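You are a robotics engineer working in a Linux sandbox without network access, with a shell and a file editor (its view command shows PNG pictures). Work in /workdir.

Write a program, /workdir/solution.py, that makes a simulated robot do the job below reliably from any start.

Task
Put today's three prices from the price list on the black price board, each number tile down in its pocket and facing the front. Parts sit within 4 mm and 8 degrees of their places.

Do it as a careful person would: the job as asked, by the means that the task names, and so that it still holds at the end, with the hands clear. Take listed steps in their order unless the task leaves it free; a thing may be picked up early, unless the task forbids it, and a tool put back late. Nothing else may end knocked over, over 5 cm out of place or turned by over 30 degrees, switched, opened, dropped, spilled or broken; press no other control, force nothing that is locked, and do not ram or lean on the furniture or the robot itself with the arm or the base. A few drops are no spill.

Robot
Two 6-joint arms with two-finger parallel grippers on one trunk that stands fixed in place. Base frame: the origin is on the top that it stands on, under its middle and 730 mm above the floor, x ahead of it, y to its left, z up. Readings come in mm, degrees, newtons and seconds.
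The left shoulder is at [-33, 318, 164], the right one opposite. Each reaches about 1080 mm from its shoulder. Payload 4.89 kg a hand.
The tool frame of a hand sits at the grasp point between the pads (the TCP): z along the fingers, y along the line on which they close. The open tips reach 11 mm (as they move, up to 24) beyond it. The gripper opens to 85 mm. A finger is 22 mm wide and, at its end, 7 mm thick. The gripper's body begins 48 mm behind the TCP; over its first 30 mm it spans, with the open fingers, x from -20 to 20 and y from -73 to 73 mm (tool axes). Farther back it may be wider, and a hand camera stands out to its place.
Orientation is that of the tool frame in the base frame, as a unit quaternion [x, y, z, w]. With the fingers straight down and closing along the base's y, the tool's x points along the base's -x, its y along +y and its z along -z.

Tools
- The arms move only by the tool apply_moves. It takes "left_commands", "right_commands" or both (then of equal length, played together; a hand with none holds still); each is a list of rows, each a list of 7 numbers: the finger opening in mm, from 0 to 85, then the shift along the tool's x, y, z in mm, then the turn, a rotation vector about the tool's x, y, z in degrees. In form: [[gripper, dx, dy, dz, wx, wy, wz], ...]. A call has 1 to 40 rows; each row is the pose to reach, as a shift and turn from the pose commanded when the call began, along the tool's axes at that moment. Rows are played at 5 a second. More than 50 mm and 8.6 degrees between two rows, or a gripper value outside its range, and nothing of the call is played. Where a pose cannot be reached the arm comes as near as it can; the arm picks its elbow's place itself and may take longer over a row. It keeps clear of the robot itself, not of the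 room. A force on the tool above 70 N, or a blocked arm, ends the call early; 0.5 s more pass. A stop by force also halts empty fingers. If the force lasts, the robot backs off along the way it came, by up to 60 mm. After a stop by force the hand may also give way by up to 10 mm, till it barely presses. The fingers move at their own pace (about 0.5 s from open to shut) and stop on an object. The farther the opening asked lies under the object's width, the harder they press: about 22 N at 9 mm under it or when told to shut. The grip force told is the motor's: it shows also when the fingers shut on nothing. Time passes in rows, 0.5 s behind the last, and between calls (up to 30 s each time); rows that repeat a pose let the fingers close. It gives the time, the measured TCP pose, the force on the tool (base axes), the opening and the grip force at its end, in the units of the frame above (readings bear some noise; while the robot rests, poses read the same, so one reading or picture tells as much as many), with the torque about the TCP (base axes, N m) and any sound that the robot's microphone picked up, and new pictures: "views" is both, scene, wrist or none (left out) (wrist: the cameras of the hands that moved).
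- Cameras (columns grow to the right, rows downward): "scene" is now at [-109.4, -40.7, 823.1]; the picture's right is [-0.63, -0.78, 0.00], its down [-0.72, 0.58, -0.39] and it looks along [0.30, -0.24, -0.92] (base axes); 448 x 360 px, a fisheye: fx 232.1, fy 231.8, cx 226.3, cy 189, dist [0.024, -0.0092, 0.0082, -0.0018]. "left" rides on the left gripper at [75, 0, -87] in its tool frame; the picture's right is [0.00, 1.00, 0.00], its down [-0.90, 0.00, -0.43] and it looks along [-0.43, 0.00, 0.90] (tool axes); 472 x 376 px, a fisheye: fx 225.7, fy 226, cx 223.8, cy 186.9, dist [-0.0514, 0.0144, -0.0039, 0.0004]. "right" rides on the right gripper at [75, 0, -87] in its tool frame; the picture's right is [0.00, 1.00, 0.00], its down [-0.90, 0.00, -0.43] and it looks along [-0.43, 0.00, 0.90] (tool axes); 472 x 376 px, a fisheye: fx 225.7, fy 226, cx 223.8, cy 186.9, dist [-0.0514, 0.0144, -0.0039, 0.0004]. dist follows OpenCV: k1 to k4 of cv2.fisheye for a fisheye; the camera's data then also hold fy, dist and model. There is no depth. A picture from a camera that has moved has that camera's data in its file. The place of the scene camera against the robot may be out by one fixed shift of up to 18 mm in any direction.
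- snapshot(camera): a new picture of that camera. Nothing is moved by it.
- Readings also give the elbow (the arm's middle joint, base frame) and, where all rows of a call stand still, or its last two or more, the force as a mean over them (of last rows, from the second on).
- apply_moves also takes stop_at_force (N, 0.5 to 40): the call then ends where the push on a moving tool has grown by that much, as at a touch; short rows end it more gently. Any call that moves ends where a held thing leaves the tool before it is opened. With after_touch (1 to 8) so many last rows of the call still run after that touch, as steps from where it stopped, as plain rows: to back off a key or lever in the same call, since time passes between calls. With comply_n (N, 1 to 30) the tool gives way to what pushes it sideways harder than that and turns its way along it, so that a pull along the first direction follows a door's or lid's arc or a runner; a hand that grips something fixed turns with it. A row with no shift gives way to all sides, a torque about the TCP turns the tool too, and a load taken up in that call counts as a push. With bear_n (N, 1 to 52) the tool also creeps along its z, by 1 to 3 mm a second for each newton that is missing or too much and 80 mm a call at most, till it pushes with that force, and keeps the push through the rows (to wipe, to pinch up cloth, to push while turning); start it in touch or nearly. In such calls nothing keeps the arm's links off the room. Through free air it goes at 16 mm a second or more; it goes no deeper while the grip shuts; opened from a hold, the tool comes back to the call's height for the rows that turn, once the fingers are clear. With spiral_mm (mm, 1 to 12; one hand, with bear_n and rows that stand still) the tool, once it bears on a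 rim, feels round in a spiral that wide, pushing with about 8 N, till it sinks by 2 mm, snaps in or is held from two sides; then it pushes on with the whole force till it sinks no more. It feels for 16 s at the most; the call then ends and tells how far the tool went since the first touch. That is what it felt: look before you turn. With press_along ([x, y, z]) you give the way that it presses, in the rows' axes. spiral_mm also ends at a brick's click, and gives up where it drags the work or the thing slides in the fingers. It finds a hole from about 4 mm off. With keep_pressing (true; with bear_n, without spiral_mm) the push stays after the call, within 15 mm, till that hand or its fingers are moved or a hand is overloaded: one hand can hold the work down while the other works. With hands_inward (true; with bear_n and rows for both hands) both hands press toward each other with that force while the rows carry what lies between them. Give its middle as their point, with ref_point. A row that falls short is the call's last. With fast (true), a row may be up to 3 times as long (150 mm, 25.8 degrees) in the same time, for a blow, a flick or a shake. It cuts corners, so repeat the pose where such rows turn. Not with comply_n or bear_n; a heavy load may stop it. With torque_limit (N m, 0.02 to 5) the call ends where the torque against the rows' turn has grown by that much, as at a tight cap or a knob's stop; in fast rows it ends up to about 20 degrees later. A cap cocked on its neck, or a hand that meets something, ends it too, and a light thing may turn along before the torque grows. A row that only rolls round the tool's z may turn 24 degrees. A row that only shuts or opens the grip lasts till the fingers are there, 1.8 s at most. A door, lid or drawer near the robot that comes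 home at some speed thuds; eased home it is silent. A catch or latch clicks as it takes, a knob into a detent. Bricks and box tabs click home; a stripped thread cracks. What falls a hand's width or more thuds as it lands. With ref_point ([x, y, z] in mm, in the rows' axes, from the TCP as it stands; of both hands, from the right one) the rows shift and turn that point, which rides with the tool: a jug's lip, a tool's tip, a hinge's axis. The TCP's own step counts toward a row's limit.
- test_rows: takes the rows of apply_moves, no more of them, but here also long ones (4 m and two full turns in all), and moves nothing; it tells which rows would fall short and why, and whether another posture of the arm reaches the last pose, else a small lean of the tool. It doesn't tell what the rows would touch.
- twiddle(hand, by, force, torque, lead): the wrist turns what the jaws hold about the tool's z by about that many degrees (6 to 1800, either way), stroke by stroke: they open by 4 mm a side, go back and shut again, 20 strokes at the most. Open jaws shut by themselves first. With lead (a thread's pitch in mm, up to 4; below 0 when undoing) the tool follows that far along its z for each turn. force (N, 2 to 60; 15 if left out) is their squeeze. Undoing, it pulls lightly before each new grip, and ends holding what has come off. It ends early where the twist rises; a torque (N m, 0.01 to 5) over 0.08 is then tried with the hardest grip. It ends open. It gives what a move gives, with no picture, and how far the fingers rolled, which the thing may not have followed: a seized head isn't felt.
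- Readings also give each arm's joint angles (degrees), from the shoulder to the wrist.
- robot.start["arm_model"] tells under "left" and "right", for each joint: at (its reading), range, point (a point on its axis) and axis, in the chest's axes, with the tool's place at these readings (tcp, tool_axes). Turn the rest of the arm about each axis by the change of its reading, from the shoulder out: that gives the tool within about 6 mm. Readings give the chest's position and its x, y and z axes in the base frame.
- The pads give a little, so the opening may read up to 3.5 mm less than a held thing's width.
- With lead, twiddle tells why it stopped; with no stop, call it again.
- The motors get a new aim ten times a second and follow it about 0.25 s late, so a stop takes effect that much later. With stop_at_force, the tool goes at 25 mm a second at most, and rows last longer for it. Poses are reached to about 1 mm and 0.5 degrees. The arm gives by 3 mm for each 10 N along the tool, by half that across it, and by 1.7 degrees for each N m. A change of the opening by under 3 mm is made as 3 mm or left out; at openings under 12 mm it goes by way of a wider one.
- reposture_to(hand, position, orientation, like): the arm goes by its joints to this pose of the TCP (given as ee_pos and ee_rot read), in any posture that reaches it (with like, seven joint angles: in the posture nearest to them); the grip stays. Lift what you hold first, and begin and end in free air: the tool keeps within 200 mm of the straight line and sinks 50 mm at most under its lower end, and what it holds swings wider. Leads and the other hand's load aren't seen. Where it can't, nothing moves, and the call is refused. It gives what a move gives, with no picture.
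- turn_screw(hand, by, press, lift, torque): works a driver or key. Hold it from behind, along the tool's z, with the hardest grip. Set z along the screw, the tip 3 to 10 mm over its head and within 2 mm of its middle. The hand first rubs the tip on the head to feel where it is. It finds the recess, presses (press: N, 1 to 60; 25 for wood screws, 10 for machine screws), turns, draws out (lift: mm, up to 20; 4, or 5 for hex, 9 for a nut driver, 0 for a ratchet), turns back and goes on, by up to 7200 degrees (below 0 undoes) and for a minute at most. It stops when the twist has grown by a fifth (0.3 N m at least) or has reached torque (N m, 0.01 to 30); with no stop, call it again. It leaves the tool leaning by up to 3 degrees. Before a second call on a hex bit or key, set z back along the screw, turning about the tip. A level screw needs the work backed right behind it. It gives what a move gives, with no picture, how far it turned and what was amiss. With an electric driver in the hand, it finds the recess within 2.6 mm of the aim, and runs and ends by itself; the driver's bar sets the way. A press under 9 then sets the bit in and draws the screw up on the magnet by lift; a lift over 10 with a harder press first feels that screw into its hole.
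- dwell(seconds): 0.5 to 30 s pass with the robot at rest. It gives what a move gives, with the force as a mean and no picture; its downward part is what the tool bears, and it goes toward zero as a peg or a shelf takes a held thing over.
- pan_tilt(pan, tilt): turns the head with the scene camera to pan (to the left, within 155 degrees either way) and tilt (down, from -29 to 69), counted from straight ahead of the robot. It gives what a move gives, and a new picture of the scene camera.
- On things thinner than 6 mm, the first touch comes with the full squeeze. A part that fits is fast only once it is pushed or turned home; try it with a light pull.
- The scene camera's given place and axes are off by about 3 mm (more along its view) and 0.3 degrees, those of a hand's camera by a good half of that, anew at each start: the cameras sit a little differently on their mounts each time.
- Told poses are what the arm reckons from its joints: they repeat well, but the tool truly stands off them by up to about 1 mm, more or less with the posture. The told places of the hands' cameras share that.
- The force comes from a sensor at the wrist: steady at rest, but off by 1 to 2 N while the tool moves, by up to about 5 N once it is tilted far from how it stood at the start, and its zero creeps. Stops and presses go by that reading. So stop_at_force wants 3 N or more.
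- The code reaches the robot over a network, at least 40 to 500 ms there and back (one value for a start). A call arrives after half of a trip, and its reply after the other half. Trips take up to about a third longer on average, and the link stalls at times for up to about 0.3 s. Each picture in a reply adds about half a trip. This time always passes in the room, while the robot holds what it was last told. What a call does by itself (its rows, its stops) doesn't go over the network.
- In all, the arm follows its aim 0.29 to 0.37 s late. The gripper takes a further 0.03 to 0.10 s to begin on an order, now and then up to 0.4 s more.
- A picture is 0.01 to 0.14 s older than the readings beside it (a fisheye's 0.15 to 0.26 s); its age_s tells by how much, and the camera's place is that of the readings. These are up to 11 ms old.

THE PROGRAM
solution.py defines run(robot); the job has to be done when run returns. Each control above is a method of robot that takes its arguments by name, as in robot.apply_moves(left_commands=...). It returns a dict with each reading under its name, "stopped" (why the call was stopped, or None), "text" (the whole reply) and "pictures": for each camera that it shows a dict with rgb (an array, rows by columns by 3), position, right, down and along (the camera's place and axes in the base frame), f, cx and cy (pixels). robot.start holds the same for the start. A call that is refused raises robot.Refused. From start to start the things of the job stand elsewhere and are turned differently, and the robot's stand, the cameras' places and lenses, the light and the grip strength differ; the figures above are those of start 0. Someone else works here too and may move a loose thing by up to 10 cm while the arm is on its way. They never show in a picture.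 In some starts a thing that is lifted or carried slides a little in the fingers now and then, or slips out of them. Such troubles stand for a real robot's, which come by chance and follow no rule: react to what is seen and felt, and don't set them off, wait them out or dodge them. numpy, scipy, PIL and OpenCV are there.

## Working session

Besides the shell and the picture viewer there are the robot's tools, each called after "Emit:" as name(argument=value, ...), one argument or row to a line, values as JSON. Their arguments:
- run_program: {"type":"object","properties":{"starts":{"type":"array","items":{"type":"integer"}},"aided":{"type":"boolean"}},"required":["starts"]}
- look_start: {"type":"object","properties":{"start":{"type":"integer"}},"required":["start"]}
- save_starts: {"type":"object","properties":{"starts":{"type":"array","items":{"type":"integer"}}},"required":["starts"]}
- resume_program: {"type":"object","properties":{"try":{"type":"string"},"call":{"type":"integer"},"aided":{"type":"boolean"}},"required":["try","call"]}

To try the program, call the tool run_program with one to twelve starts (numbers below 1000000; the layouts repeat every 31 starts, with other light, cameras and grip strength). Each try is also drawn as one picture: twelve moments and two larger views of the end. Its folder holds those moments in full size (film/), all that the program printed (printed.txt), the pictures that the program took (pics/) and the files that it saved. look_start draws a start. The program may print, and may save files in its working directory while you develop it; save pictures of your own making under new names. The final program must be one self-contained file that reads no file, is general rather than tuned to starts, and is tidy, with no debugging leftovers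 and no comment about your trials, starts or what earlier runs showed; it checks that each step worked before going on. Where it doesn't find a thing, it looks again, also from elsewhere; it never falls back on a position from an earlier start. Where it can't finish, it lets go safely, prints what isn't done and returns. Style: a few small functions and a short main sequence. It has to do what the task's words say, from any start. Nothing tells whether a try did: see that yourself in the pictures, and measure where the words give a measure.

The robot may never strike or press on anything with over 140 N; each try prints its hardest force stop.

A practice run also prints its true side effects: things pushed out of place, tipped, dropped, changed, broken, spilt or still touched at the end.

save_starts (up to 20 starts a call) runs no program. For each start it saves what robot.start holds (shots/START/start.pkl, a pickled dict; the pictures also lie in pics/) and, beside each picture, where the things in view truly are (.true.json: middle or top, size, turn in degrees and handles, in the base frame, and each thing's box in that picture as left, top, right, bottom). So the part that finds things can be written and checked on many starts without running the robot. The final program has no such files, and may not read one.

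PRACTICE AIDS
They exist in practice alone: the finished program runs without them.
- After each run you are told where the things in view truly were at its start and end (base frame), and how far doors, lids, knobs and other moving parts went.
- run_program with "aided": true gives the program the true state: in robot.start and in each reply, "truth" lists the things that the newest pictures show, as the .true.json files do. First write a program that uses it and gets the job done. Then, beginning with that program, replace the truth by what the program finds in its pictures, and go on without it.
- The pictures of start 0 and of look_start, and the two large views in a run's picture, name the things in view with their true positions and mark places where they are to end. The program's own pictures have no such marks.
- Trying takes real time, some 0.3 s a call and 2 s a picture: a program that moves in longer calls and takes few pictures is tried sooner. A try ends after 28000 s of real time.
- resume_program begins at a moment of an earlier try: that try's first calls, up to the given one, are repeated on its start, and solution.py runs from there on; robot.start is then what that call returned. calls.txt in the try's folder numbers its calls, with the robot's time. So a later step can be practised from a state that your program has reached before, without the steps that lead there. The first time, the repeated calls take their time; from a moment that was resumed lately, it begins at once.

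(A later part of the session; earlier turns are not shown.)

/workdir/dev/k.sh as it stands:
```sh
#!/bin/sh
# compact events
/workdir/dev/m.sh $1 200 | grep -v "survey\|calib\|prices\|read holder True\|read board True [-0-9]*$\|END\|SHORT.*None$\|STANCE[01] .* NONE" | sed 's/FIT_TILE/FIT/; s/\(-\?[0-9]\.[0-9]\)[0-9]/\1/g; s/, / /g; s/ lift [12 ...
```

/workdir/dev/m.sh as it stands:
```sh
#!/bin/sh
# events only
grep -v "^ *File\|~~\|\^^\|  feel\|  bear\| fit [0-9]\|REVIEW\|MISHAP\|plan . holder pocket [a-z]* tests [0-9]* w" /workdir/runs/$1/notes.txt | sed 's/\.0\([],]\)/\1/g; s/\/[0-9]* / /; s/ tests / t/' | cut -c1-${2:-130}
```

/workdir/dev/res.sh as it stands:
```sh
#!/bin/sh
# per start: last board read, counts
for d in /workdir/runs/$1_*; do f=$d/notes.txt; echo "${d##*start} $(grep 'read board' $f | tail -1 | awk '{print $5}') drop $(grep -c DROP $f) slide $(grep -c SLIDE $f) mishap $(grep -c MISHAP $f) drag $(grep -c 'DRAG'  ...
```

Emit:
run_program(
  starts=[370,401,365,350,341,342,343,344,345,346,347,348],
  aided=true,
)

```text
start 370: the program ran to its end; ended at 1263 s after 990 calls; force stops 0; side effects: none; picture: runs/032_start370/film.png
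truly, at the start (base frame, mm): number two tile middle [190.0, 45.0, 32.0], turned -117.0 degrees; number four tile middle [141.0, 70.0, 32.0], turned -117.0 degrees; number five tile middle [280.0, -459.0, 32.0], turned -87.0 degrees; number zero tile middle [259.0, 61.0, 32.0], turned -117.0 degrees; number one tile middle [210.0, 86.0, 32.0], turned -117.0 degrees; number nine tile middle [170.0, -464.0, 32.0], turned -87.0 degrees; number zero tile middle [239.0, 21.0, 32.0], turned -117.0 degrees; number zero tile middle [219.0, -20.0, 32.0], turned -117.0 degrees; number eight tile middle [230.0, -552.0, 32.0], turned -87.0 degrees; number seven tile middle [227.0, -507.0, 32.0], turned -87.0 degrees; number five tile middle [282.0, -504.0, 32.0], turned -87.0 degrees; price list middle [510.0, -152.0, 133.0], turned -94.0 degrees
truly, at the end (base frame, mm): number two tile middle [337.0, -228.0, 105.0], turned -90.0 degrees; number four tile middle [337.0, -268.0, 105.0], turned -90.0 degrees; number five tile middle [337.0, -308.0, 105.0], turned -90.0 degrees; number zero tile middle [337.0, -348.0, 105.0], turned -90.0 degrees; number one tile middle [287.0, -228.0, 69.0], turned -90.0 degrees; number nine tile middle [287.0, -268.0, 69.0], turned -89.0 degrees; number zero tile middle [287.0, -308.0, 69.0], turned -90.0 degrees; number zero tile middle [287.0, -348.0, 69.0], turned -90.0 degrees; number eight tile middle [237.0, -268.0, 33.0], turned -90.0 degrees; number seven tile middle [237.0, -308.0, 33.0], turned -90.0 degrees; number five tile middle [237.0, -348.0, 33.0], turned -90.0 degrees; mill rotor middle [420.0, 535.0, 66.0], turned -90.0 degrees
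end 1263 1877

start 401: the program ran to its end; ended at 1242 s after 1085 calls; force stops 0; side effects: none; picture: runs/032_start401/film.png
truly, at the start (base frame, mm): number two tile middle [190.0, 45.0, 32.0], turned -117.0 degrees; number four tile middle [141.0, 70.0, 32.0], turned -117.0 degrees; number five tile middle [280.0, -459.0, 32.0], turned -87.0 degrees; number zero tile middle [259.0, 61.0, 32.0], turned -117.0 degrees; number one tile middle [210.0, 86.0, 32.0], turned -117.0 degrees; number nine tile middle [170.0, -464.0, 32.0], turned -87.0 degrees; number zero tile middle [239.0, 21.0, 32.0], turned -117.0 degrees; number zero tile middle [219.0, -20.0, 32.0], turned -117.0 degrees; number eight tile middle [229.0, -552.0, 32.0], turned -87.0 degrees; number seven tile middle [227.0, -507.0, 32.0], turned -87.0 degrees; number five tile middle [282.0, -504.0, 32.0], turned -87.0 degrees; price list middle [510.0, -152.0, 133.0], turned -94.0 degrees; number three tile middle [170.0, 5.0, 32.0], turned -117.0 degrees; tile holder middle [190.0, 45.0, 9.0], turned -117.0 degrees
truly, at the end (base frame, mm): number two tile middle [337.0, -229.0, 105.0], turned -90.0 degrees; number four tile middle [337.0, -268.0, 105.0], turned -90.0 degrees; number five tile middle [337.0, -308.0, 105.0], turned -90.0 degrees; number zero tile middle [336.0, -348.0, 105.0], turned -90.0 degrees; number one tile middle [287.0, -229.0, 69.0], turned -90.0 degrees; number nine tile middle [287.0, -268.0, 69.0], turned -89.0 degrees; number zero tile middle [287.0, -309.0, 69.0], turned -90.0 degrees; number zero tile middle [287.0, -349.0, 69.0], turned -90.0 degrees; number eight tile middle [237.0, -268.0, 33.0], turned -90.0 degrees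; number seven tile middle [237.0, -308.0, 33.0], turned -90.0 degrees; number five tile middle [237.0, -348.0, 33.0], turned -90.0 degrees; mill rotor middle [420.0, 535.0, 66.0], turned -90.0 degrees
end 1242 1887

start 365: the program ran to its end; ended at 1860 s after 1311 calls; force stops 0; side effects: none; picture: runs/032_start365/film.png
truly, at the start (base frame, mm): number two tile middle [254.0, 17.0, 32.0], turned -62.0 degrees; number four tile middle [205.0, -8.0, 32.0], turned -62.0 degrees; number five tile middle [358.0, -523.0, 32.0], turned -88.0 degrees; number zero tile middle [282.0, 82.0, 32.0], turned -62.0 degrees; number one tile middle [233.0, 57.0, 32.0], turned -62.0 degrees; number nine tile middle [248.0, -527.0, 32.0], turned -88.0 degrees; number zero tile middle [303.0, 43.0, 32.0], turned -62.0 degrees; number zero tile middle [324.0, 3.0, 32.0], turned -62.0 degrees; number eight tile middle [307.0, -615.0, 32.0], turned -88.0 degrees; number seven tile middle [305.0, -570.0, 32.0], turned -88.0 degrees; number five tile middle [360.0, -568.0, 32.0], turned -88.0 degrees; number three tile middle [275.0, -23.0, 32.0], turned -62.0 degrees; price list middle [524.0, -208.0, 133.0], turned -93.0 degrees; tile holder middle [254.0, 17.0, 9.0], turned -62.0 degrees; number three tile middle [184.0, 31.0, 32.0], turned -62.0 degrees
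truly, at the end (base frame, mm): number two tile middle [287.0, -278.0, 105.0], turned -90.0 degrees; number four tile middle [287.0, -318.0, 105.0], turned -90.0 degrees; number five tile middle [287.0, -358.0, 105.0], turned -90.0 degrees; number zero tile middle [287.0, -398.0, 105.0], turned -90.0 degrees; number one tile middle [237.0, -278.0, 69.0], turned -90.0 degrees; number nine tile middle [236.0, -318.0, 69.0], turned -90.0 degrees; number zero tile middle [237.0, -358.0, 69.0], turned -90.0 degrees; number zero tile middle [237.0, -398.0, 69.0], turned -90.0 degrees; number eight tile middle [187.0, -318.0, 33.0], turned -90.0 degrees; number seven tile middle [187.0, -358.0, 33.0], turned -90.0 degrees; number five tile middle [187.0, -398.0, 33.0], turned -90.0 degrees; mill rotor middle [370.0, 485.0, 66.0], turned -90.0 degrees
end 1860 2488

start 350: the program ran to its end; ended at 1329 s after 691 calls; force stops 0; side effects: none; picture: runs/032_start350/film.png
truly, at the start (base frame, mm): number two tile middle [363.0, 163.0, 32.0], turned -95.0 degrees; number four tile middle [308.0, 167.0, 32.0], turned -95.0 degrees; number five tile middle [395.0, -345.0, 32.0], turned -79.0 degrees; number zero tile middle [422.0, 203.0, 32.0], turned -95.0 degrees; number one tile middle [367.0, 208.0, 32.0], turned -95.0 degrees; number nine tile middle [287.0, -366.0, 32.0], turned -79.0 degrees; number zero tile middle [418.0, 158.0, 32.0], turned -95.0 degrees; number zero tile middle [414.0, 114.0, 32.0], turned -95.0 degrees; number eight tile middle [359.0, -444.0, 32.0], turned -79.0 degrees; number seven tile middle [350.0, -399.0, 32.0], turned -79.0 degrees; number five tile middle [404.0, -389.0, 32.0], turned -79.0 degrees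; price list middle [582.0, -47.0, 133.0], turned -90.0 degrees; number six tile middle [413.0, -433.0, 32.0], turned -79.0 degrees; number six tile middle [341.0, -355.0, 32.0], turned -79.0 degrees; tile holder middle [350.0, -399.0, 9.0], turned -79.0 degrees; number three tile middle [360.0, 118.0, 32.0], turned -95.0 degrees
truly, at the end (base frame, mm): number two tile middle [337.0, -128.0, 105.0], turned -90.0 degrees; number four tile middle [337.0, -168.0, 105.0], turned -90.0 degrees; number five tile middle [337.0, -208.0, 105.0], turned -90.0 degrees; number zero tile middle [337.0, -248.0, 105.0], turned -90.0 degrees; number one tile middle [287.0, -128.0, 69.0], turned -90.0 degrees; number nine tile middle [287.0, -168.0, 69.0], turned -90.0 degrees; number zero tile middle [287.0, -208.0, 69.0], turned -90.0 degrees; number zero tile middle [287.0, -248.0, 69.0], turned -90.0 degrees; number eight tile middle [237.0, -168.0, 33.0], turned -90.0 degrees; number seven tile middle [237.0, -208.0, 33.0], turned -90.0 degrees; number five tile middle [237.0, -248.0, 33.0], turned -90.0 degrees
end 1329 1724

start 341: the program ran to its end; ended at 1524 s after 1046 calls; force stops 0; side effects: none; picture: runs/032_start341/film.png
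truly, at the start (base frame, mm): number two tile middle [178.0, 144.0, 32.0], turned -93.0 degrees; number five tile middle [273.0, -351.0, 32.0], turned -70.0 degrees; number zero tile middle [235.0, 187.0, 32.0], turned -93.0 degrees; number one tile middle [180.0, 189.0, 32.0], turned -93.0 degrees; number nine tile middle [170.0, -389.0, 32.0], turned -70.0 degrees; number zero tile middle [233.0, 142.0, 32.0], turned -93.0 degrees; number zero tile middle [230.0, 97.0, 32.0], turned -93.0 degrees; number eight tile middle [253.0, -454.0, 32.0], turned -70.0 degrees; number seven tile middle [237.0, -412.0, 32.0], turned -70.0 degrees; number five tile middle [289.0, -393.0, 32.0], turned -70.0 degrees; price list middle [578.0, -98.0, 133.0], turned -98.0 degrees
truly, at the end (base frame, mm): number two tile middle [337.0, -128.0, 105.0], turned -90.0 degrees; number four tile middle [337.0, -168.0, 105.0], turned -90.0 degrees; number five tile middle [337.0, -208.0, 105.0], turned -90.0 degrees; number zero tile middle [337.0, -248.0, 105.0], turned -90.0 degrees; number one tile middle [287.0, -128.0, 69.0], turned -90.0 degrees; number nine tile middle [287.0, -168.0, 69.0], turned -90.0 degrees; number zero tile middle [287.0, -208.0, 69.0], turned -90.0 degrees; number zero tile middle [287.0, -248.0, 69.0], turned -90.0 degrees; number eight tile middle [236.0, -168.0, 33.0], turned -90.0 degrees; number seven tile middle [236.0, -208.0, 33.0], turned -90.0 degrees; number five tile middle [237.0, -248.0, 33.0], turned -90.0 degrees
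Setback: there is no tile with a 9
end 1524 2078

start 342: the program ran to its end; ended at 2383 s after 1259 calls; force stops 0; side effects: none; picture: runs/032_start342/film.png
truly, at the start (base frame, mm): number two tile middle [382.0, 136.0, 32.0], turned -100.0 degrees; number four tile middle [327.0, 146.0, 32.0], turned -100.0 degrees; number five tile middle [381.0, -326.0, 32.0], turned -90.0 degrees; number zero tile middle [443.0, 171.0, 32.0], turned -100.0 degrees; number one tile middle [389.0, 181.0, 32.0], turned -100.0 degrees; number nine tile middle [271.0, -325.0, 32.0], turned -90.0 degrees; number zero tile middle [436.0, 127.0, 32.0], turned -100.0 degrees; number zero tile middle [428.0, 83.0, 32.0], turned -100.0 degrees; number eight tile middle [325.0, -415.0, 32.0], turned -90.0 degrees; number seven tile middle [326.0, -370.0, 32.0], turned -90.0 degrees; number five tile middle [381.0, -371.0, 32.0], turned -90.0 degrees; number three tile middle [374.0, 92.0, 32.0], turned -100.0 degrees; price list middle [586.0, -209.0, 133.0], turned -98.0 degrees; tile holder middle [382.0, 136.0, 9.0], turned -100.0 degrees; number six tile middle [380.0, -416.0, 32.0], turned -90.0 degrees; number three tile middle [335.0, 190.0, 32.0], turned -100.0 degrees
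truly, at the end (base frame, mm): number two tile middle [337.0, -128.0, 105.0], turned -90.0 degrees; number four tile middle [337.0, -168.0, 105.0], turned -90.0 degrees; number five tile middle [337.0, -208.0, 105.0], turned -90.0 degrees; number zero tile middle [337.0, -248.0, 105.0], turned -90.0 degrees; number one tile middle [287.0, -128.0, 69.0], turned -90.0 degrees; number nine tile middle [287.0, -168.0, 69.0], turned -90.0 degrees; number zero tile middle [287.0, -208.0, 69.0], turned -89.0 degrees; number zero tile middle [287.0, -248.0, 69.0], turned -90.0 degrees; number eight tile middle [237.0, -168.0, 33.0], turned -90.0 degrees; number seven tile middle [237.0, -208.0, 33.0], turned -90.0 degrees; number five tile middle [237.0, -248.0, 33.0], turned -90.0 degrees
end 2383 2903

start 343: the program ran to its end; ended at 3317 s after 2039 calls; force stops 0; side effects: none; picture: runs/032_start343/film.png
truly, at the start (base frame, mm): number two tile middle [269.0, 45.0, 32.0], turned -128.0 degrees; number four tile middle [225.0, 78.0, 32.0], turned -128.0 degrees; number five tile middle [382.0, -509.0, 32.0], turned -120.0 degrees; number zero tile middle [340.0, 47.0, 32.0], turned -128.0 degrees; number one tile middle [296.0, 80.0, 32.0], turned -128.0 degrees; number nine tile middle [287.0, -455.0, 32.0], turned -120.0 degrees; number zero tile middle [312.0, 11.0, 32.0], turned -128.0 degrees; number zero tile middle [285.0, -25.0, 32.0], turned -128.0 degrees; number eight tile middle [290.0, -560.0, 32.0], turned -120.0 degrees; number seven tile middle [312.0, -521.0, 32.0], turned -120.0 degrees; number five tile middle [360.0, -548.0, 32.0], turned -120.0 degrees; number three tile middle [241.0, 9.0, 32.0], turned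 -128.0 degrees; tile holder middle [269.0, 45.0, 9.0], turned -128.0 degrees; number three tile middle [253.0, 114.0, 32.0], turned -128.0 degrees; price list middle [593.0, -277.0, 133.0], turned -94.0 degrees
truly, at the end (base frame, mm): number two tile middle [337.0, -228.0, 105.0], turned -90.0 degrees; number four tile middle [337.0, -268.0, 105.0], turned -89.0 degrees; number five tile middle [337.0, -308.0, 105.0], turned -90.0 degrees; number zero tile middle [287.0, -308.0, 69.0], turned -90.0 degrees; number one tile middle [287.0, -228.0, 69.0], turned -90.0 degrees; number nine tile middle [287.0, -268.0, 69.0], turned -91.0 degrees; number zero tile middle [343.0, -31.0, 3.0], turned -22.0 degrees; number zero tile middle [287.0, -348.0, 69.0], turned -89.0 degrees; number eight tile middle [237.0, -268.0, 33.0], turned -90.0 degrees; number seven tile middle [237.0, -308.0, 33.0], turned -90.0 degrees; number five tile middle [237.0, -348.0, 33.0], turned -90.0 degrees; mill rotor middle [420.0, 535.0, 66.0], turned -90.0 degrees
Setback: a 0 would not go into its pocket
Setback: there is no tile with a 0
Setback: the right arm finds no free way
Setback: the right hand cannot see the pockets
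The prices are not all set: these pockets (row from the front, place from the right) are n
end 3317 4828

start 344: the program ran to its end; ended at 1098 s after 817 calls; force stops 0; side effects: none; picture: runs/032_start344/film.png
truly, at the start (base frame, mm): number two tile middle [310.0, 88.0, 32.0], turned -93.0 degrees; number four tile middle [256.0, 91.0, 32.0], turned -93.0 degrees; number five tile middle [332.0, -425.0, 32.0], turned -96.0 degrees; number zero tile middle [368.0, 130.0, 32.0], turned -93.0 degrees; number one tile middle [313.0, 133.0, 32.0], turned -93.0 degrees; number nine tile middle [223.0, -414.0, 32.0], turned -96.0 degrees; number zero tile middle [365.0, 85.0, 32.0], turned -93.0 degrees; number zero tile middle [363.0, 40.0, 32.0], turned -93.0 degrees; number eight tile middle [268.0, -509.0, 32.0], turned -96.0 degrees; number seven tile middle [273.0, -464.0, 32.0], turned -96.0 degrees; number five tile middle [327.0, -470.0, 32.0], turned -96.0 degrees; price list middle [532.0, -301.0, 133.0], turned -77.0 degrees; number three tile middle [308.0, 43.0, 32.0], turned -93.0 degrees; tile holder middle [310.0, 88.0, 9.0], turned -93.0 degrees
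truly, at the end (base frame, mm): number two tile middle [337.0, -229.0, 105.0], turned -90.0 degrees; number four tile middle [337.0, -268.0, 105.0], turned -90.0 degrees; number five tile middle [336.0, -309.0, 105.0], turned -90.0 degrees; number zero tile middle [337.0, -348.0, 105.0], turned -90.0 degrees; number one tile middle [287.0, -228.0, 69.0], turned -90.0 degrees; number nine tile middle [287.0, -268.0, 69.0], turned -90.0 degrees; number zero tile middle [287.0, -309.0, 69.0], turned -90.0 degrees; number zero tile middle [287.0, -349.0, 69.0], turned -90.0 degrees; number eight tile middle [237.0, -268.0, 33.0], turned -90.0 degrees; number seven tile middle [237.0, -308.0, 33.0], turned -90.0 degrees; number five tile middle [237.0, -348.0, 33.0], turned -90.0 degrees; mill rotor middle [420.0, 535.0, 66.0], turned -90.0 degrees
end 1098 1606

start 345: the program ran to its end; ended at 3027 s after 1650 calls; force stops 0; side effects: none; picture: runs/032_start345/film.png
truly, at the start (base frame, mm): number two tile middle [270.0, 136.0, 32.0], turned -72.0 degrees; number four tile middle [218.0, 118.0, 32.0], turned -72.0 degrees; number five tile middle [303.0, -314.0, 32.0], turned -83.0 degrees; number zero tile middle [308.0, 195.0, 32.0], turned -72.0 degrees; number one tile middle [256.0, 178.0, 32.0], turned -72.0 degrees; number nine tile middle [194.0, -327.0, 32.0], turned -83.0 degrees; number zero tile middle [322.0, 153.0, 32.0], turned -72.0 degrees; number zero tile middle [336.0, 110.0, 32.0], turned -72.0 degrees; number eight tile middle [259.0, -410.0, 32.0], turned -83.0 degrees; number seven tile middle [254.0, -365.0, 32.0], turned -83.0 degrees; number five tile middle [308.0, -358.0, 32.0], turned -83.0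 degrees; price list middle [464.0, -193.0, 133.0], turned -88.0 degrees; number six tile middle [314.0, -403.0, 32.0], turned -83.0 degrees; number six tile middle [248.0, -320.0, 32.0], turned -83.0 degrees; tile holder middle [254.0, -365.0, 9.0], turned -83.0 degrees; number three tile middle [284.0, 93.0, 32.0], turned -72.0 degrees
truly, at the end (base frame, mm): number two tile middle [237.0, -128.0, 105.0], turned -89.0 degrees; number four tile middle [237.0, -168.0, 105.0], turned -90.0 degrees; number five tile middle [137.0, -248.0, 33.0], turned -89.0 degrees; number zero tile middle [187.0, -208.0, 69.0], turned -90.0 degrees; number one tile middle [187.0, -128.0, 69.0], turned -90.0 degrees; number nine tile middle [186.0, -168.0, 69.0], turned -90.0 degrees; number zero tile middle [187.0, -248.0, 69.0], turned -90.0 degrees; number eight tile middle [137.0, -168.0, 33.0], turned -90.0 degrees; number seven tile middle [137.0, -208.0, 33.0], turned -90.0 degrees; number five tile middle [330.0, -645.0, 16.0], turned 135.0 degrees
Setback: a tile that got away was not found again
Setback: there is no tile with a 0
Setback: there is no tile with a 5
The prices are not all set: these pockets (row from the front, place from the right) are n
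end 3026 3929

start 346: the program ran to its end; ended at 1052 s after 705 calls; force stops 0; side effects: none; picture: runs/032_start346/film.png
truly, at the start (base frame, mm): number two tile middle [339.0, 76.0, 32.0], turned -82.0 degrees; number four tile middle [285.0, 68.0, 32.0], turned -82.0 degrees; number five tile middle [370.0, -437.0, 32.0], turned -81.0 degrees; number zero tile middle [387.0, 129.0, 32.0], turned -82.0 degrees; number one tile middle [333.0, 121.0, 32.0], turned -82.0 degrees; number nine tile middle [261.0, -454.0, 32.0], turned -81.0 degrees; number zero tile middle [394.0, 84.0, 32.0], turned -82.0 degrees; number zero tile middle [400.0, 40.0, 32.0], turned -82.0 degrees; number eight tile middle [329.0, -534.0, 32.0], turned -81.0 degrees; number seven tile middle [322.0, -490.0, 32.0], turned -81.0 degrees; number five tile middle [377.0, -481.0, 32.0], turned -81.0 degrees; price list middle [553.0, -139.0, 133.0], turned -95.0 degrees; number six tile middle [315.0, -445.0, 32.0], turned -81.0 degrees; number six tile middle [384.0, -526.0, 32.0], turned -81.0 degrees; tile holder middle [322.0, -490.0, 9.0], turned -81.0 degrees; number three tile middle [346.0, 32.0, 32.0], turned -82.0 degrees
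truly, at the end (base frame, mm): number two tile middle [337.0, -228.0, 105.0], turned -90.0 degrees; number four tile middle [337.0, -268.0, 105.0], turned -90.0 degrees; number five tile middle [337.0, -308.0, 105.0], turned -90.0 degrees; number zero tile middle [337.0, -348.0, 105.0], turned -90.0 degrees; number one tile middle [287.0, -228.0, 69.0], turned -90.0 degrees; number nine tile middle [287.0, -268.0, 69.0], turned -90.0 degrees; number zero tile middle [287.0, -308.0, 69.0], turned -90.0 degrees; number zero tile middle [287.0, -348.0, 69.0], turned -90.0 degrees; number eight tile middle [237.0, -268.0, 33.0], turned -90.0 degrees; number seven tile middle [237.0, -308.0, 33.0], turned -90.0 degrees; number five tile middle [237.0, -348.0, 33.0], turned -90.0 degrees; mill rotor middle [420.0, 535.0, 66.0], turned -90.0 degrees
end 1052 1480

start 347: the program ran to its end; ended at 991 s after 596 calls; force stops 0; side effects: none; picture: runs/032_start347/film.png
truly, at the start (base frame, mm): number two tile middle [286.0, 67.0, 32.0], turned -53.0 degrees; number four tile middle [242.0, 34.0, 32.0], turned -53.0 degrees; number five tile middle [327.0, -410.0, 32.0], turned -88.0 degrees; number zero tile middle [302.0, 136.0, 32.0], turned -53.0 degrees; number one tile middle [259.0, 103.0, 32.0], turned -53.0 degrees; number nine tile middle [217.0, -414.0, 32.0], turned -88.0 degrees; number zero tile middle [330.0, 100.0, 32.0], turned -53.0 degrees; number zero tile middle [357.0, 64.0, 32.0], turned -53.0 degrees; number eight tile middle [275.0, -502.0, 32.0], turned -88.0 degrees; number seven tile middle [273.0, -457.0, 32.0], turned -88.0 degrees; number five tile middle [328.0, -455.0, 32.0], turned -88.0 degrees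; price list middle [564.0, -182.0, 133.0], turned -84.0 degrees; number three tile middle [313.0, 31.0, 32.0], turned -53.0 degrees; tile holder middle [286.0, 67.0, 9.0], turned -53.0 degrees
truly, at the end (base frame, mm): number two tile middle [337.0, -228.0, 105.0], turned -90.0 degrees; number four tile middle [337.0, -268.0, 105.0], turned -90.0 degrees; number five tile middle [337.0, -308.0, 105.0], turned -90.0 degrees; number zero tile middle [337.0, -349.0, 105.0], turned -90.0 degrees; number one tile middle [287.0, -228.0, 69.0], turned -90.0 degrees; number nine tile middle [287.0, -268.0, 69.0], turned -90.0 degrees; number zero tile middle [287.0, -308.0, 69.0], turned -90.0 degrees; number zero tile middle [287.0, -349.0, 69.0], turned -90.0 degrees; number eight tile middle [237.0, -268.0, 33.0], turned -90.0 degrees; number seven tile middle [237.0, -309.0, 33.0], turned -90.0 degrees; number five tile middle [237.0, -348.0, 33.0], turned -90.0 degrees; mill rotor middle [420.0, 535.0, 66.0], turned -90.0 degrees
end 991 1282

start 348: the program ran to its end; ended at 1377 s after 819 calls; force stops 0; side effects: none; picture: runs/032_start348/film.png
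truly, at the start (base frame, mm): number two tile middle [372.0, 122.0, 32.0], turned -91.0 degrees; number four tile middle [317.0, 123.0, 32.0], turned -91.0 degrees; number five tile middle [350.0, -366.0, 32.0], turned -73.0 degrees; number zero tile middle [428.0, 166.0, 32.0], turned -91.0 degrees; number one tile middle [373.0, 167.0, 32.0], turned -91.0 degrees; number nine tile middle [245.0, -398.0, 32.0], turned -73.0 degrees; number zero tile middle [427.0, 121.0, 32.0], turned -91.0 degrees; number zero tile middle [426.0, 76.0, 32.0], turned -91.0 degrees; number eight tile middle [324.0, -468.0, 32.0], turned -73.0 degrees; number seven tile middle [311.0, -425.0, 32.0], turned -73.0 degrees; number five tile middle [363.0, -410.0, 32.0], turned -73.0 degrees; number six tile middle [376.0, -453.0, 32.0], turned -73.0 degrees; number six tile middle [298.0, -382.0, 32.0], turned -73.0 degrees; tile holder middle [311.0, -425.0, 9.0], turned -73.0 degrees; number three tile middle [371.0, 77.0, 32.0], turned -91.0 degrees; price list middle [578.0, -209.0, 133.0], turned -82.0 degrees
truly, at the end (base frame, mm): number two tile middle [337.0, -128.0, 105.0], turned -90.0 degrees; number four tile middle [337.0, -168.0, 105.0], turned -89.0 degrees; number five tile middle [337.0, -208.0, 105.0], turned -90.0 degrees; number zero tile middle [337.0, -247.0, 105.0], turned -90.0 degrees; number one tile middle [287.0, -128.0, 69.0], turned -90.0 degrees; number nine tile middle [287.0, -168.0, 69.0], turned -89.0 degrees; number zero tile middle [287.0, -208.0, 69.0], turned -90.0 degrees; number zero tile middle [287.0, -248.0, 69.0], turned -90.0 degrees; number eight tile middle [237.0, -168.0, 33.0], turned -90.0 degrees; number seven tile middle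 [237.0, -208.0, 33.0], turned -90.0 degrees; number five tile middle [237.0, -248.0, 33.0], turned -90.0 degrees
end 1377 1805
```

```bash
cd /workdir; dev/res.sh 032; dev/k.sh 032_start343 165 | sed 's/  TRUE/ T/' | head -62
```

```text
341 57800910542 drop 2 slide 1 mishap 3 drag 0 off 0 setback 1 short 0 1524/174 END {'test': 510}
342 57800910542 drop 2 slide 1 mishap 7 drag 2 off 2 setback 0 short 1 2383/310 END {'test': 469}
343 5780091-542 drop 2 slide 2 mishap 7 drag 13 off 9 setback 11 short 0 3317/556 END {'test': 906}
344 57800910542 drop 2 slide 0 mishap 2 drag 2 off 0 setback 0 short 0 1098/148 END {'test': 402}
345 5780091--42 drop 2 slide 1 mishap 2 drag 0 off 0 setback 13 short 0 3026/447 END {'test': 824}
346 57800910542 drop 2 slide 1 mishap 3 drag 0 off 0 setback 0 short 1 1052/123 END {'test': 313}
347 57800910542 drop 1 slide 1 mishap 1 drag 0 off 0 setback 0 short 0 991/80 END {'test': 298}
348 57800910542 drop 2 slide 0 mishap 3 drag 1 off 0 setback 0 short 0 1377/152 END {'test': 352}
350 57800910542 drop 2 slide 2 mishap 2 drag 0 off 0 setback 0 short 0 1329/133 END {'test': 258}
365 57800910542 drop 2 slide 2 mishap 2 drag 1 off 0 setback 0 short 0 1860/219 END {'test': 684}
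370 57800910542 drop 2 slide 3 mishap 2 drag 0 off 0 setback 0 short 0 1263/132 END {'test': 587}
401 57800910542 drop 2 slide 0 mishap 2 drag 0 off 0 setback 0 short 0 1242/157 END {'test': 656}

173 SLIDE 11
192 NEW_WHITE [235 -695 3]
227 FIT 22 5 [235 -695 15] [233 -694 2] [1 0 0] 1426 T {('eight' 234 -694 3 100 90)}  turned [1 0 -0] None
227 None tile STANCE0 right t3 w 32.0 slant 45 [360 -720 25]
268 NEW_WHITE [230 -695 3]
302 FIT 28 5 [230 -695 15] [233 -693 2] [1 0 0] 1423 T {('eight' 234 -693 3 99 90)}  turned [1 -0 -0] None
302 None tile STANCE0 right t5 w 32.0 slant 45 [360 -720 25]
332 DROP right [238 -703 122]
343 NEW_WHITE [220 -745 3]
378 FIT 34 5 [220 -745 15] [216 -745 2] [1 0 0] 1425 T {('eight' 216 -745 3 124 90)}  turned [1 0 -0] None
378 None tile STANCE0 right t3 w 32.0 slant 45 [330 -720 25]
436 FIT 39 5 [330 -720 15] [329 -721 25] [0 0 1] 633 T {('eight' 329 -721 25 -180 0)}  turned [-0 -0 1] 8
452 8 tile pocket right t3 w 5.0 slant 0 [236 -269 33]
668 DROP right [286 -334 235]
678 NEW_WHITE None
714 FIT 49 5 [286 -333 73] [303 -350 75] [0.8 0.0 0.5] 860 T {('zero' 304 -350 74 -91 52)}  turned [-0.8 -0.0 0.5] 0
714 0 tile STANCE0 right t5 w 32.0 slant 10 [555 -630 25]
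769 FIT 54 5 [555 -630 15] [556 -634 25] [0 0 1] 697 T {('zero' 557 -633 25 -139 0)}  turned [0 -0 1] 0
769 0 tile pocket right t3 w 5.0 slant 0 [286 -348 69]
835 SLIDE 10
851 NEW_WHITE [340 -40 3]
891 FIT 61 5 [340 -40 15] [342 -31 2] [1 0 0] 983 T {('zero' 343 -31 3 -22 90)}  turned [1 0 0] None
927 None tile STANCE2 left t1 NONE
960 FIT 66 5 [377 -11 15] [343 -30 2] [1 0 0] 1126 T {('zero' 343 -31 3 -22 90)}  turned [1 -0 -0] None
960 DRAG [342 -31 2] True
996 None tile STANCE2 right t1 NONE
1029 FIT 71 5 [377 -10 15] [342 -31 2] [1 0 0] 1116 T {('zero' 343 -31 3 -22 90)}  turned [1 0 0] None
1029 DRAG [343 -30 2] True
1065 None tile STANCE2 left t1 NONE
1098 FIT 76 5 [377 -11 15] [342 -30 2] [1 0 0] 1132 T {('zero' 343 -31 3 -22 90)}  turned [1 -0 0] None
1098 DRAG [342 -31 2] True
1134 None tile STANCE2 right t1 NONE
1166 FIT 81 5 [377 -10 15] [342 -30 2] [1 0 0] 1104 T {('zero' 343 -31 3 -22 90)}  turned [1 0 -0] None
1166 DRAG [342 -30 2] True
1203 None tile STANCE2 left t1 NONE
1236 FIT 86 5 [376 -10 15] [343 -30 2] [1 0 0] 1140 T {('zero' 343 -31 3 -22 90)}  turned [1 -0 0] None
1236 DRAG [342 -30 2] True
1272 None tile STANCE2 right t1 NONE
1304 FIT 91 5 [378 -10 15] [342 -31 2] [1 0 0] 1106 T {('zero' 343 -31 3 -22 90)}  turned [1 -0 -0] None
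1304 DRAG [343 -30 2] True
1340 None tile STANCE2 left t1 NONE
1373 FIT 96 5 [376 -11 15] [342 -29 2] [1 0 0] 1124 T {('zero' 343 -31 3 -22 90)}  turned [1 0 -0] None
1373 DRAG [342 -31 2] True
1409 None tile STANCE2 right t1 NONE
1441 FIT 101 5 [377 -9 15] [341 -31 2] [1 0 0] 1122 T {('zero' 343 -31 3 -22 90)}  turned [1 -0 -0] None
1441 DRAG [342 -29 2] True
1477 None tile STANCE2 left t1 NONE
1510 FIT 106 5 [376 -11 15] [343 -29 2] [1 0 0] 1133 T {('zero' 343 -31 3 -22 90)}  turned [1 -0 0] None
1510 DRAG [341 -31 2] True
1546 None tile STANCE2 right t1 NONE
1578 FIT 111 5 [377 -9 15] [342 -31 2] [1 0 0] 1131 T {('zero' 343 -31 3 -22 90)}  turned [1 -0 -0] None
1578 DRAG [343 -29 2] True
1614 None tile STANCE2 left t1 NONE
1614 DRAG [342 -31 2] False
1647 None tile! STANCE2 right t1 NONE
1677 NEW_WHITE [415 5 3]
1701 FIT 118 5 [415 5 15] [415 7 2] [1 0 0] 1435 T {('zero' 416 6 3 -123 90)}  turned [1 -0 0] None
1721 None tile STANCE1 right t4 w 50.0 slant 45 [480 135 16]
1774 FIT 123 5 [480 135 15] [479 136 16] [0 1 0] 589 T {('zero' 480 135 16 90 90)}  turned [0 1 -0] 0
1801 0 tile STANCE0 left t8 w 5.0 slant 45 [375 210 25]
1851 FIT 128 5 [375 210 15] [375 211 25] [0 0 1] 546 T {('zero' 376 210 25 180 0)}  turned [-0 -0 1] 0
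```

```bash
cd /workdir; dev/k.sh 032_start345 150 | sed 's/  TRUE/ T/' | grep -v "NEW_WHITE None" | head -50
```

```text
321 SLIDE 18
334 DROP right [231 -272 195]
387 FIT 25 5 [218 -265 73] [278 -171 122] [0.0 0.7 0.6] 30 T {('five' 237 -509 16 101 90)}
426 FIT 30 5 [278 -171 15] [264 -113 116] [0.2 0.9 0.1] -19 T {('five' 237 -509 16 101 90)}
457 FIT 35 5 [264 -113 109] [244 41 28] [0 1 0] 7 T {('five' 237 -509 16 101 90)}
457 SETBACK a tile that got away was not found again
684 DROP left [235 -191 182]
733 FIT 45 5 [214 -220 73] [157 -217 63] [1 0 0] 446 T {('five' 237 -509 16 101 90) ('zero' 157 -217 61 60 90)}
771 FIT 50 5 [157 -217 37] [158 -217 61] [1 0 0] 622 T {('five' 237 -509 16 101 90) ('zero' 157 -217 61 60 90)}  turned [1 0 -0] None
844 None tile STANCE2 right t5 w 50.0 slant 0 [360 -570 2]
903 FIT 55 5 [360 -570 15] [359 -569 2] [1 0 0] 1431 T {('five' 237 -509 16 101 90) ('zero' 359 -569 3 -44 90)}  turned [1 -0 -0] None
903 None tile STANCE0 right t11 w 32.0 slant 45 [465 -645 25]
987 FIT 60 5 [465 -645 15] [466 -645 25] [0 0 1] 594 T {('zero' 465 -645 25 90 0) ('five' 237 -509 16 101 90)}  turned [-0 -0 1] None
1007 None tile STANCE0 right t3 w 5.0 slant 0 [360 -555 25]
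1063 FIT 65 5 [360 -555 15] [238 -508 16] [0 1 0] 698 T {('zero' 360 -555 25 135 0) ('five' 237 -509 16 101 90)}
1099 FIT 70 5 [238 -508 15] [238 -509 16] [0 1 0] 676 T {('zero' 360 -555 25 135 0) ('five' 237 -509 16 101 90)}  turned [-0 -1 -0] 5
1243 SETBACK there is no tile with a 0
1243 5 tile STANCE1 right t87 w 50.0 slant 30 [375 -570 16]
1349 FIT 77 4 [375 -570 15] [390 -576 2] [1 0 0] 1453 T {('zero' 360 -555 25 135 0) ('five' 389 -576 3 -50 90) ('zero' 369 -529 3 118 90) ('five' 
1349 5 tile STANCE1 right t15 w 50.0 slant 45 [495 -555 16]
1419 FIT 81 2 [495 -555 15] [496 -554 16] [0 1 0] 937 T {('five' 389 -576 3 -50 90) ('zero' 369 -529 3 118 90) ('five' 495 -554 16 -45 90)}  turne
1419 5 tile STANCE0 right t3 w 5.0 slant 45 [495 -645 25]
1475 FIT 83 3 [495 -645 15] [370 -528 3] [1 0 0] 822 T {('zero' 369 -529 3 118 90) ('five' 495 -554 16 -45 90) ('five' 495 -645 25 -90 0)}
1501 FIT 86 4 [370 -528 15] [370 -528 2] [1 0 0] 1458 T {('zero' 369 -529 3 118 90) ('five' 495 -645 25 -90 0)}  turned [1 0 -0] None
1501 None tile STANCE1 right t14 w 50.0 slant 45 [495 -570 16]
1566 FIT 90 2 [495 -570 15] [519 -647 2] [1 0 0] 1312 T {('five' 495 -645 25 -90 0) ('zero' 369 -529 3 118 90) ('five' 518 -646 3 -90 90) ('zero' 
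1590 FIT 92 3 [519 -647 15] [519 -645 2] [1 0 0] 1456 T {('five' 518 -646 3 -90 90) ('zero' 494 -570 16 -51 90)}  turned [-1 -0 0] 5
1590 5 tile STANCE1 right t10 w 50.0 slant 45 [330 -645 16]
1657 NEW_WHITE [340 -665 3]
1671 SETBACK a tile that got away was not found again
1768 SETBACK there is no tile with a 0
1768 SETBACK there is no tile with a 5
1824 FIT 99 5 [272 136 33] [299 15 129] [0 0 1] 30 T {('five' 330 -645 16 135 90)}
1865 FIT 104 5 [299 15 15] [161 -7 38] [0.2 0.9 0.0] 16 T {('zero' 494 -570 16 -51 90)}
1898 FIT 109 5 [161 -7 37] [-6 -184 -25] [0 0 1] -61 T {('five' 330 -645 16 135 90) ('zero' 494 -570 16 -51 90)}
1915 NEW_WHITE [340 -660 3]
1986 FIT 115 5 [254 -365 33] [133 -252 33] [0.2 0.1 0.9] 10 T {('five' 330 -645 16 135 90) ('zero' 494 -570 16 -51 90)}
2044 FIT 120 5 [133 -252 37] [136 -150 26] [0.2 0.9 0.0] -2 T {('five' 330 -645 16 135 90) ('zero' 494 -570 16 -51 90)}
2078 FIT 125 5 [136 -150 37] [183 -167 64] [0 0 1] 19 T {('five' 330 -645 16 135 90) ('zero' 494 -570 16 -51 90)}
2102 NEW_WHITE [340 -665 3]
2142 FIT 131 5 [198 -118 73] [280 21 -12] [0 1 0] 18 T {('five' 330 -645 16 135 90) ('zero' 494 -570 16 -51 90)}
2178 FIT 136 5 [280 21 15] [157 30 -28] [0 0 1] 0 T {('five' 330 -645 16 135 90) ('zero' 494 -570 16 -51 90)}
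2217 FIT 141 5 [157 30 37] [148 32 -20] [1 0 0] 0 T {('five' 330 -645 16 135 90) ('zero' 494 -570 16 -51 90)}
2334 SETBACK there is no tile with a 0
2334 SETBACK there is no tile with a 5
2340 SETBACK there is no tile with a 0
2340 SETBACK there is no tile with a 5
2365 NEW_WHITE [340 -665 3]
2409 FIT 165 5 [270 136 33] [81 142 143] [0 0 1] 30 T set()
```

```bash
cd /workdir; grep -v "fit \|TRUE\|FIT_TILE\|turned" runs/032_start343/notes.txt | awk -F/ '$1>=927 && $1<=1030' | cut -c1-150; echo; grep -v "fit \|TRUE\|turned\|STANCE[01] .*NONE" runs/032_start343/notes.txt | awk -F/ '$1>=1860' | grep -i "short\|setback\|mishap\|plan\|calib" | cut -c1-170 | head -24; echo;  grep -v "fit \|TRUE\|FIT_TILE\|turned" runs/032_start345/notes.txt | awk -F/ '$1>=1243 && $1<=1425' | cut -c1-190; grep -h "SHORT.*stopped" runs/032_*/notes.txt | cut -c1-220
```

```text
927/132 plan None tile STANCE2 left tests 1 NONE
938/132   feel [-0.17, 0.37, 24.1] 4.8 stopped in row 10 (l
941/132   bear None [0.36, -0.6, -11.1] 4.8 None
960/140 DRAG [342.0, -31.0, 2.0] True
982/141 plan None tile STANCE0 right tests 1 NONE
989/142 plan None tile STANCE1 left tests 1 NONE
996/142 plan None tile STANCE2 right tests 1 NONE
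1009/143   feel [0.41, 0.38, 23.7] 4.1 stopped in row 10 (r
1012/143   bear None [-0.44, 0.5, -14.5] 4.1 None
1029/151 DRAG [343.0, -30.0, 2.0] True

1902/287 SETBACK a 0 would not go into its pocket
1920/288 SETBACK there is no tile with a 0
1920/288 plan 5 holder pocket right tests 3 w 5.0 slant 0 area 550 lift 1 to [336.0, -308.0, 105.0]
1955/290 plan 4 holder pocket right tests 3 w 5.0 slant 0 area 550 lift 1 to [336.0, -268.0, 105.0]
1998/292 plan 2 holder pocket right tests 3 w 5.0 slant 0 area 550 lift 1 to [336.0, -228.0, 105.0]
2017/292 MISHAP [266.0, 44.0, 235.0]
2091/309 plan None tile STANCE2 left tests 4 w 50.0 slant 0 area 110 lift 1 to [345.0, 255.0, 2.0]
2139/318 plan None tile STANCE0 left tests 9 w 32.0 slant 45 area 21 lift 1 to [495.0, 150.0, 25.0]
2233/328 plan 2 tile STANCE1 right tests 11 w 5.0 slant 45 area 475 lift 1 to [390.0, 195.0, 16.0]
2302/337 plan 2 tile STANCE0 left tests 7 w 5.0 slant 45 area 475 lift 1 to [540.0, 225.0, 25.0]
2362/347 plan 2 tile pocket left tests 3 w 5.0 slant 0 area 550 lift 1 to [336.0, -228.0, 105.0]
2434/347 SETBACK there is no tile with a 0
2840/462 calib left [0.62, -0.76, 1.43] [236.5, -347.5, 0.0]
2888/468 calib right [-0.02, -0.09, 1.84] [235.9, -348.4, -0.1]
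2926/471 plan None tile STANCE2 left tests 1 NONE
2959/487 plan None tile! STANCE2 right tests 1 NONE
2959/487 SETBACK there is no tile with a 0
2965/487 SETBACK there is no tile with a 0
3169/531 SETBACK the right arm finds no free way
3192/534 SETBACK the right arm finds no free way
3192/534 SETBACK the right hand cannot see the pockets
3218/539 SETBACK the right arm finds no free way
3225/539 SETBACK the right arm finds no free way
3261/541 plan None tile STANCE2 left tests 1 NONE

1243/142 read board True 5780091----
1243/142 SETBACK there is no tile with a 0
1243/143 plan 5 tile STANCE0 right tests 3 NONE
1243/154 plan 5 tile STANCE1 right tests 87 w 50.0 slant 30 area 98 lift 1 to [375.0, -570.0, 16.0]
1312/154   feel [0.59, -0.25, 0.5] 75.2 None
1326/154   feel [0.15, 0.3, 62.4] 50.0 stopped in row 11 (r
1349/161 plan 5 tile STANCE0 right tests 0 NONE
1349/162 plan 5 tile STANCE1 right tests 15 w 50.0 slant 45 area 21 lift 1 to [495.0, -555.0, 16.0]
1382/162   feel [0.18, 0.04, 0.05] 74.8 None
1403/162   feel [0.36, 0.56, 13.84] 50.0 stopped in row 30 (r
1419/167 plan 5 tile STANCE0 right tests 3 w 5.0 slant 45 area 637 lift 1 to [495.0, -645.0, 25.0]
1363/179   SHORT right [439.8, -0.0, 98.8, -179.7, 0.0, -0.2] [440.1, -0.3, 58.4, -179.9, -0.0, -0.0] 4.1 stopped in row 3 (right hand): the held thing left the tool; the commanded pose is now the measured one
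349/62   SHORT right [505.7, -536.4, 79.5, 52.4, 126.2, -21.8] [537.1, -577.5, 43.3, 52.4, 126.2, -21.8] 62.8 stopped in row 3 (right hand): the arm was blocked; the commanded pose is now the measured one
```

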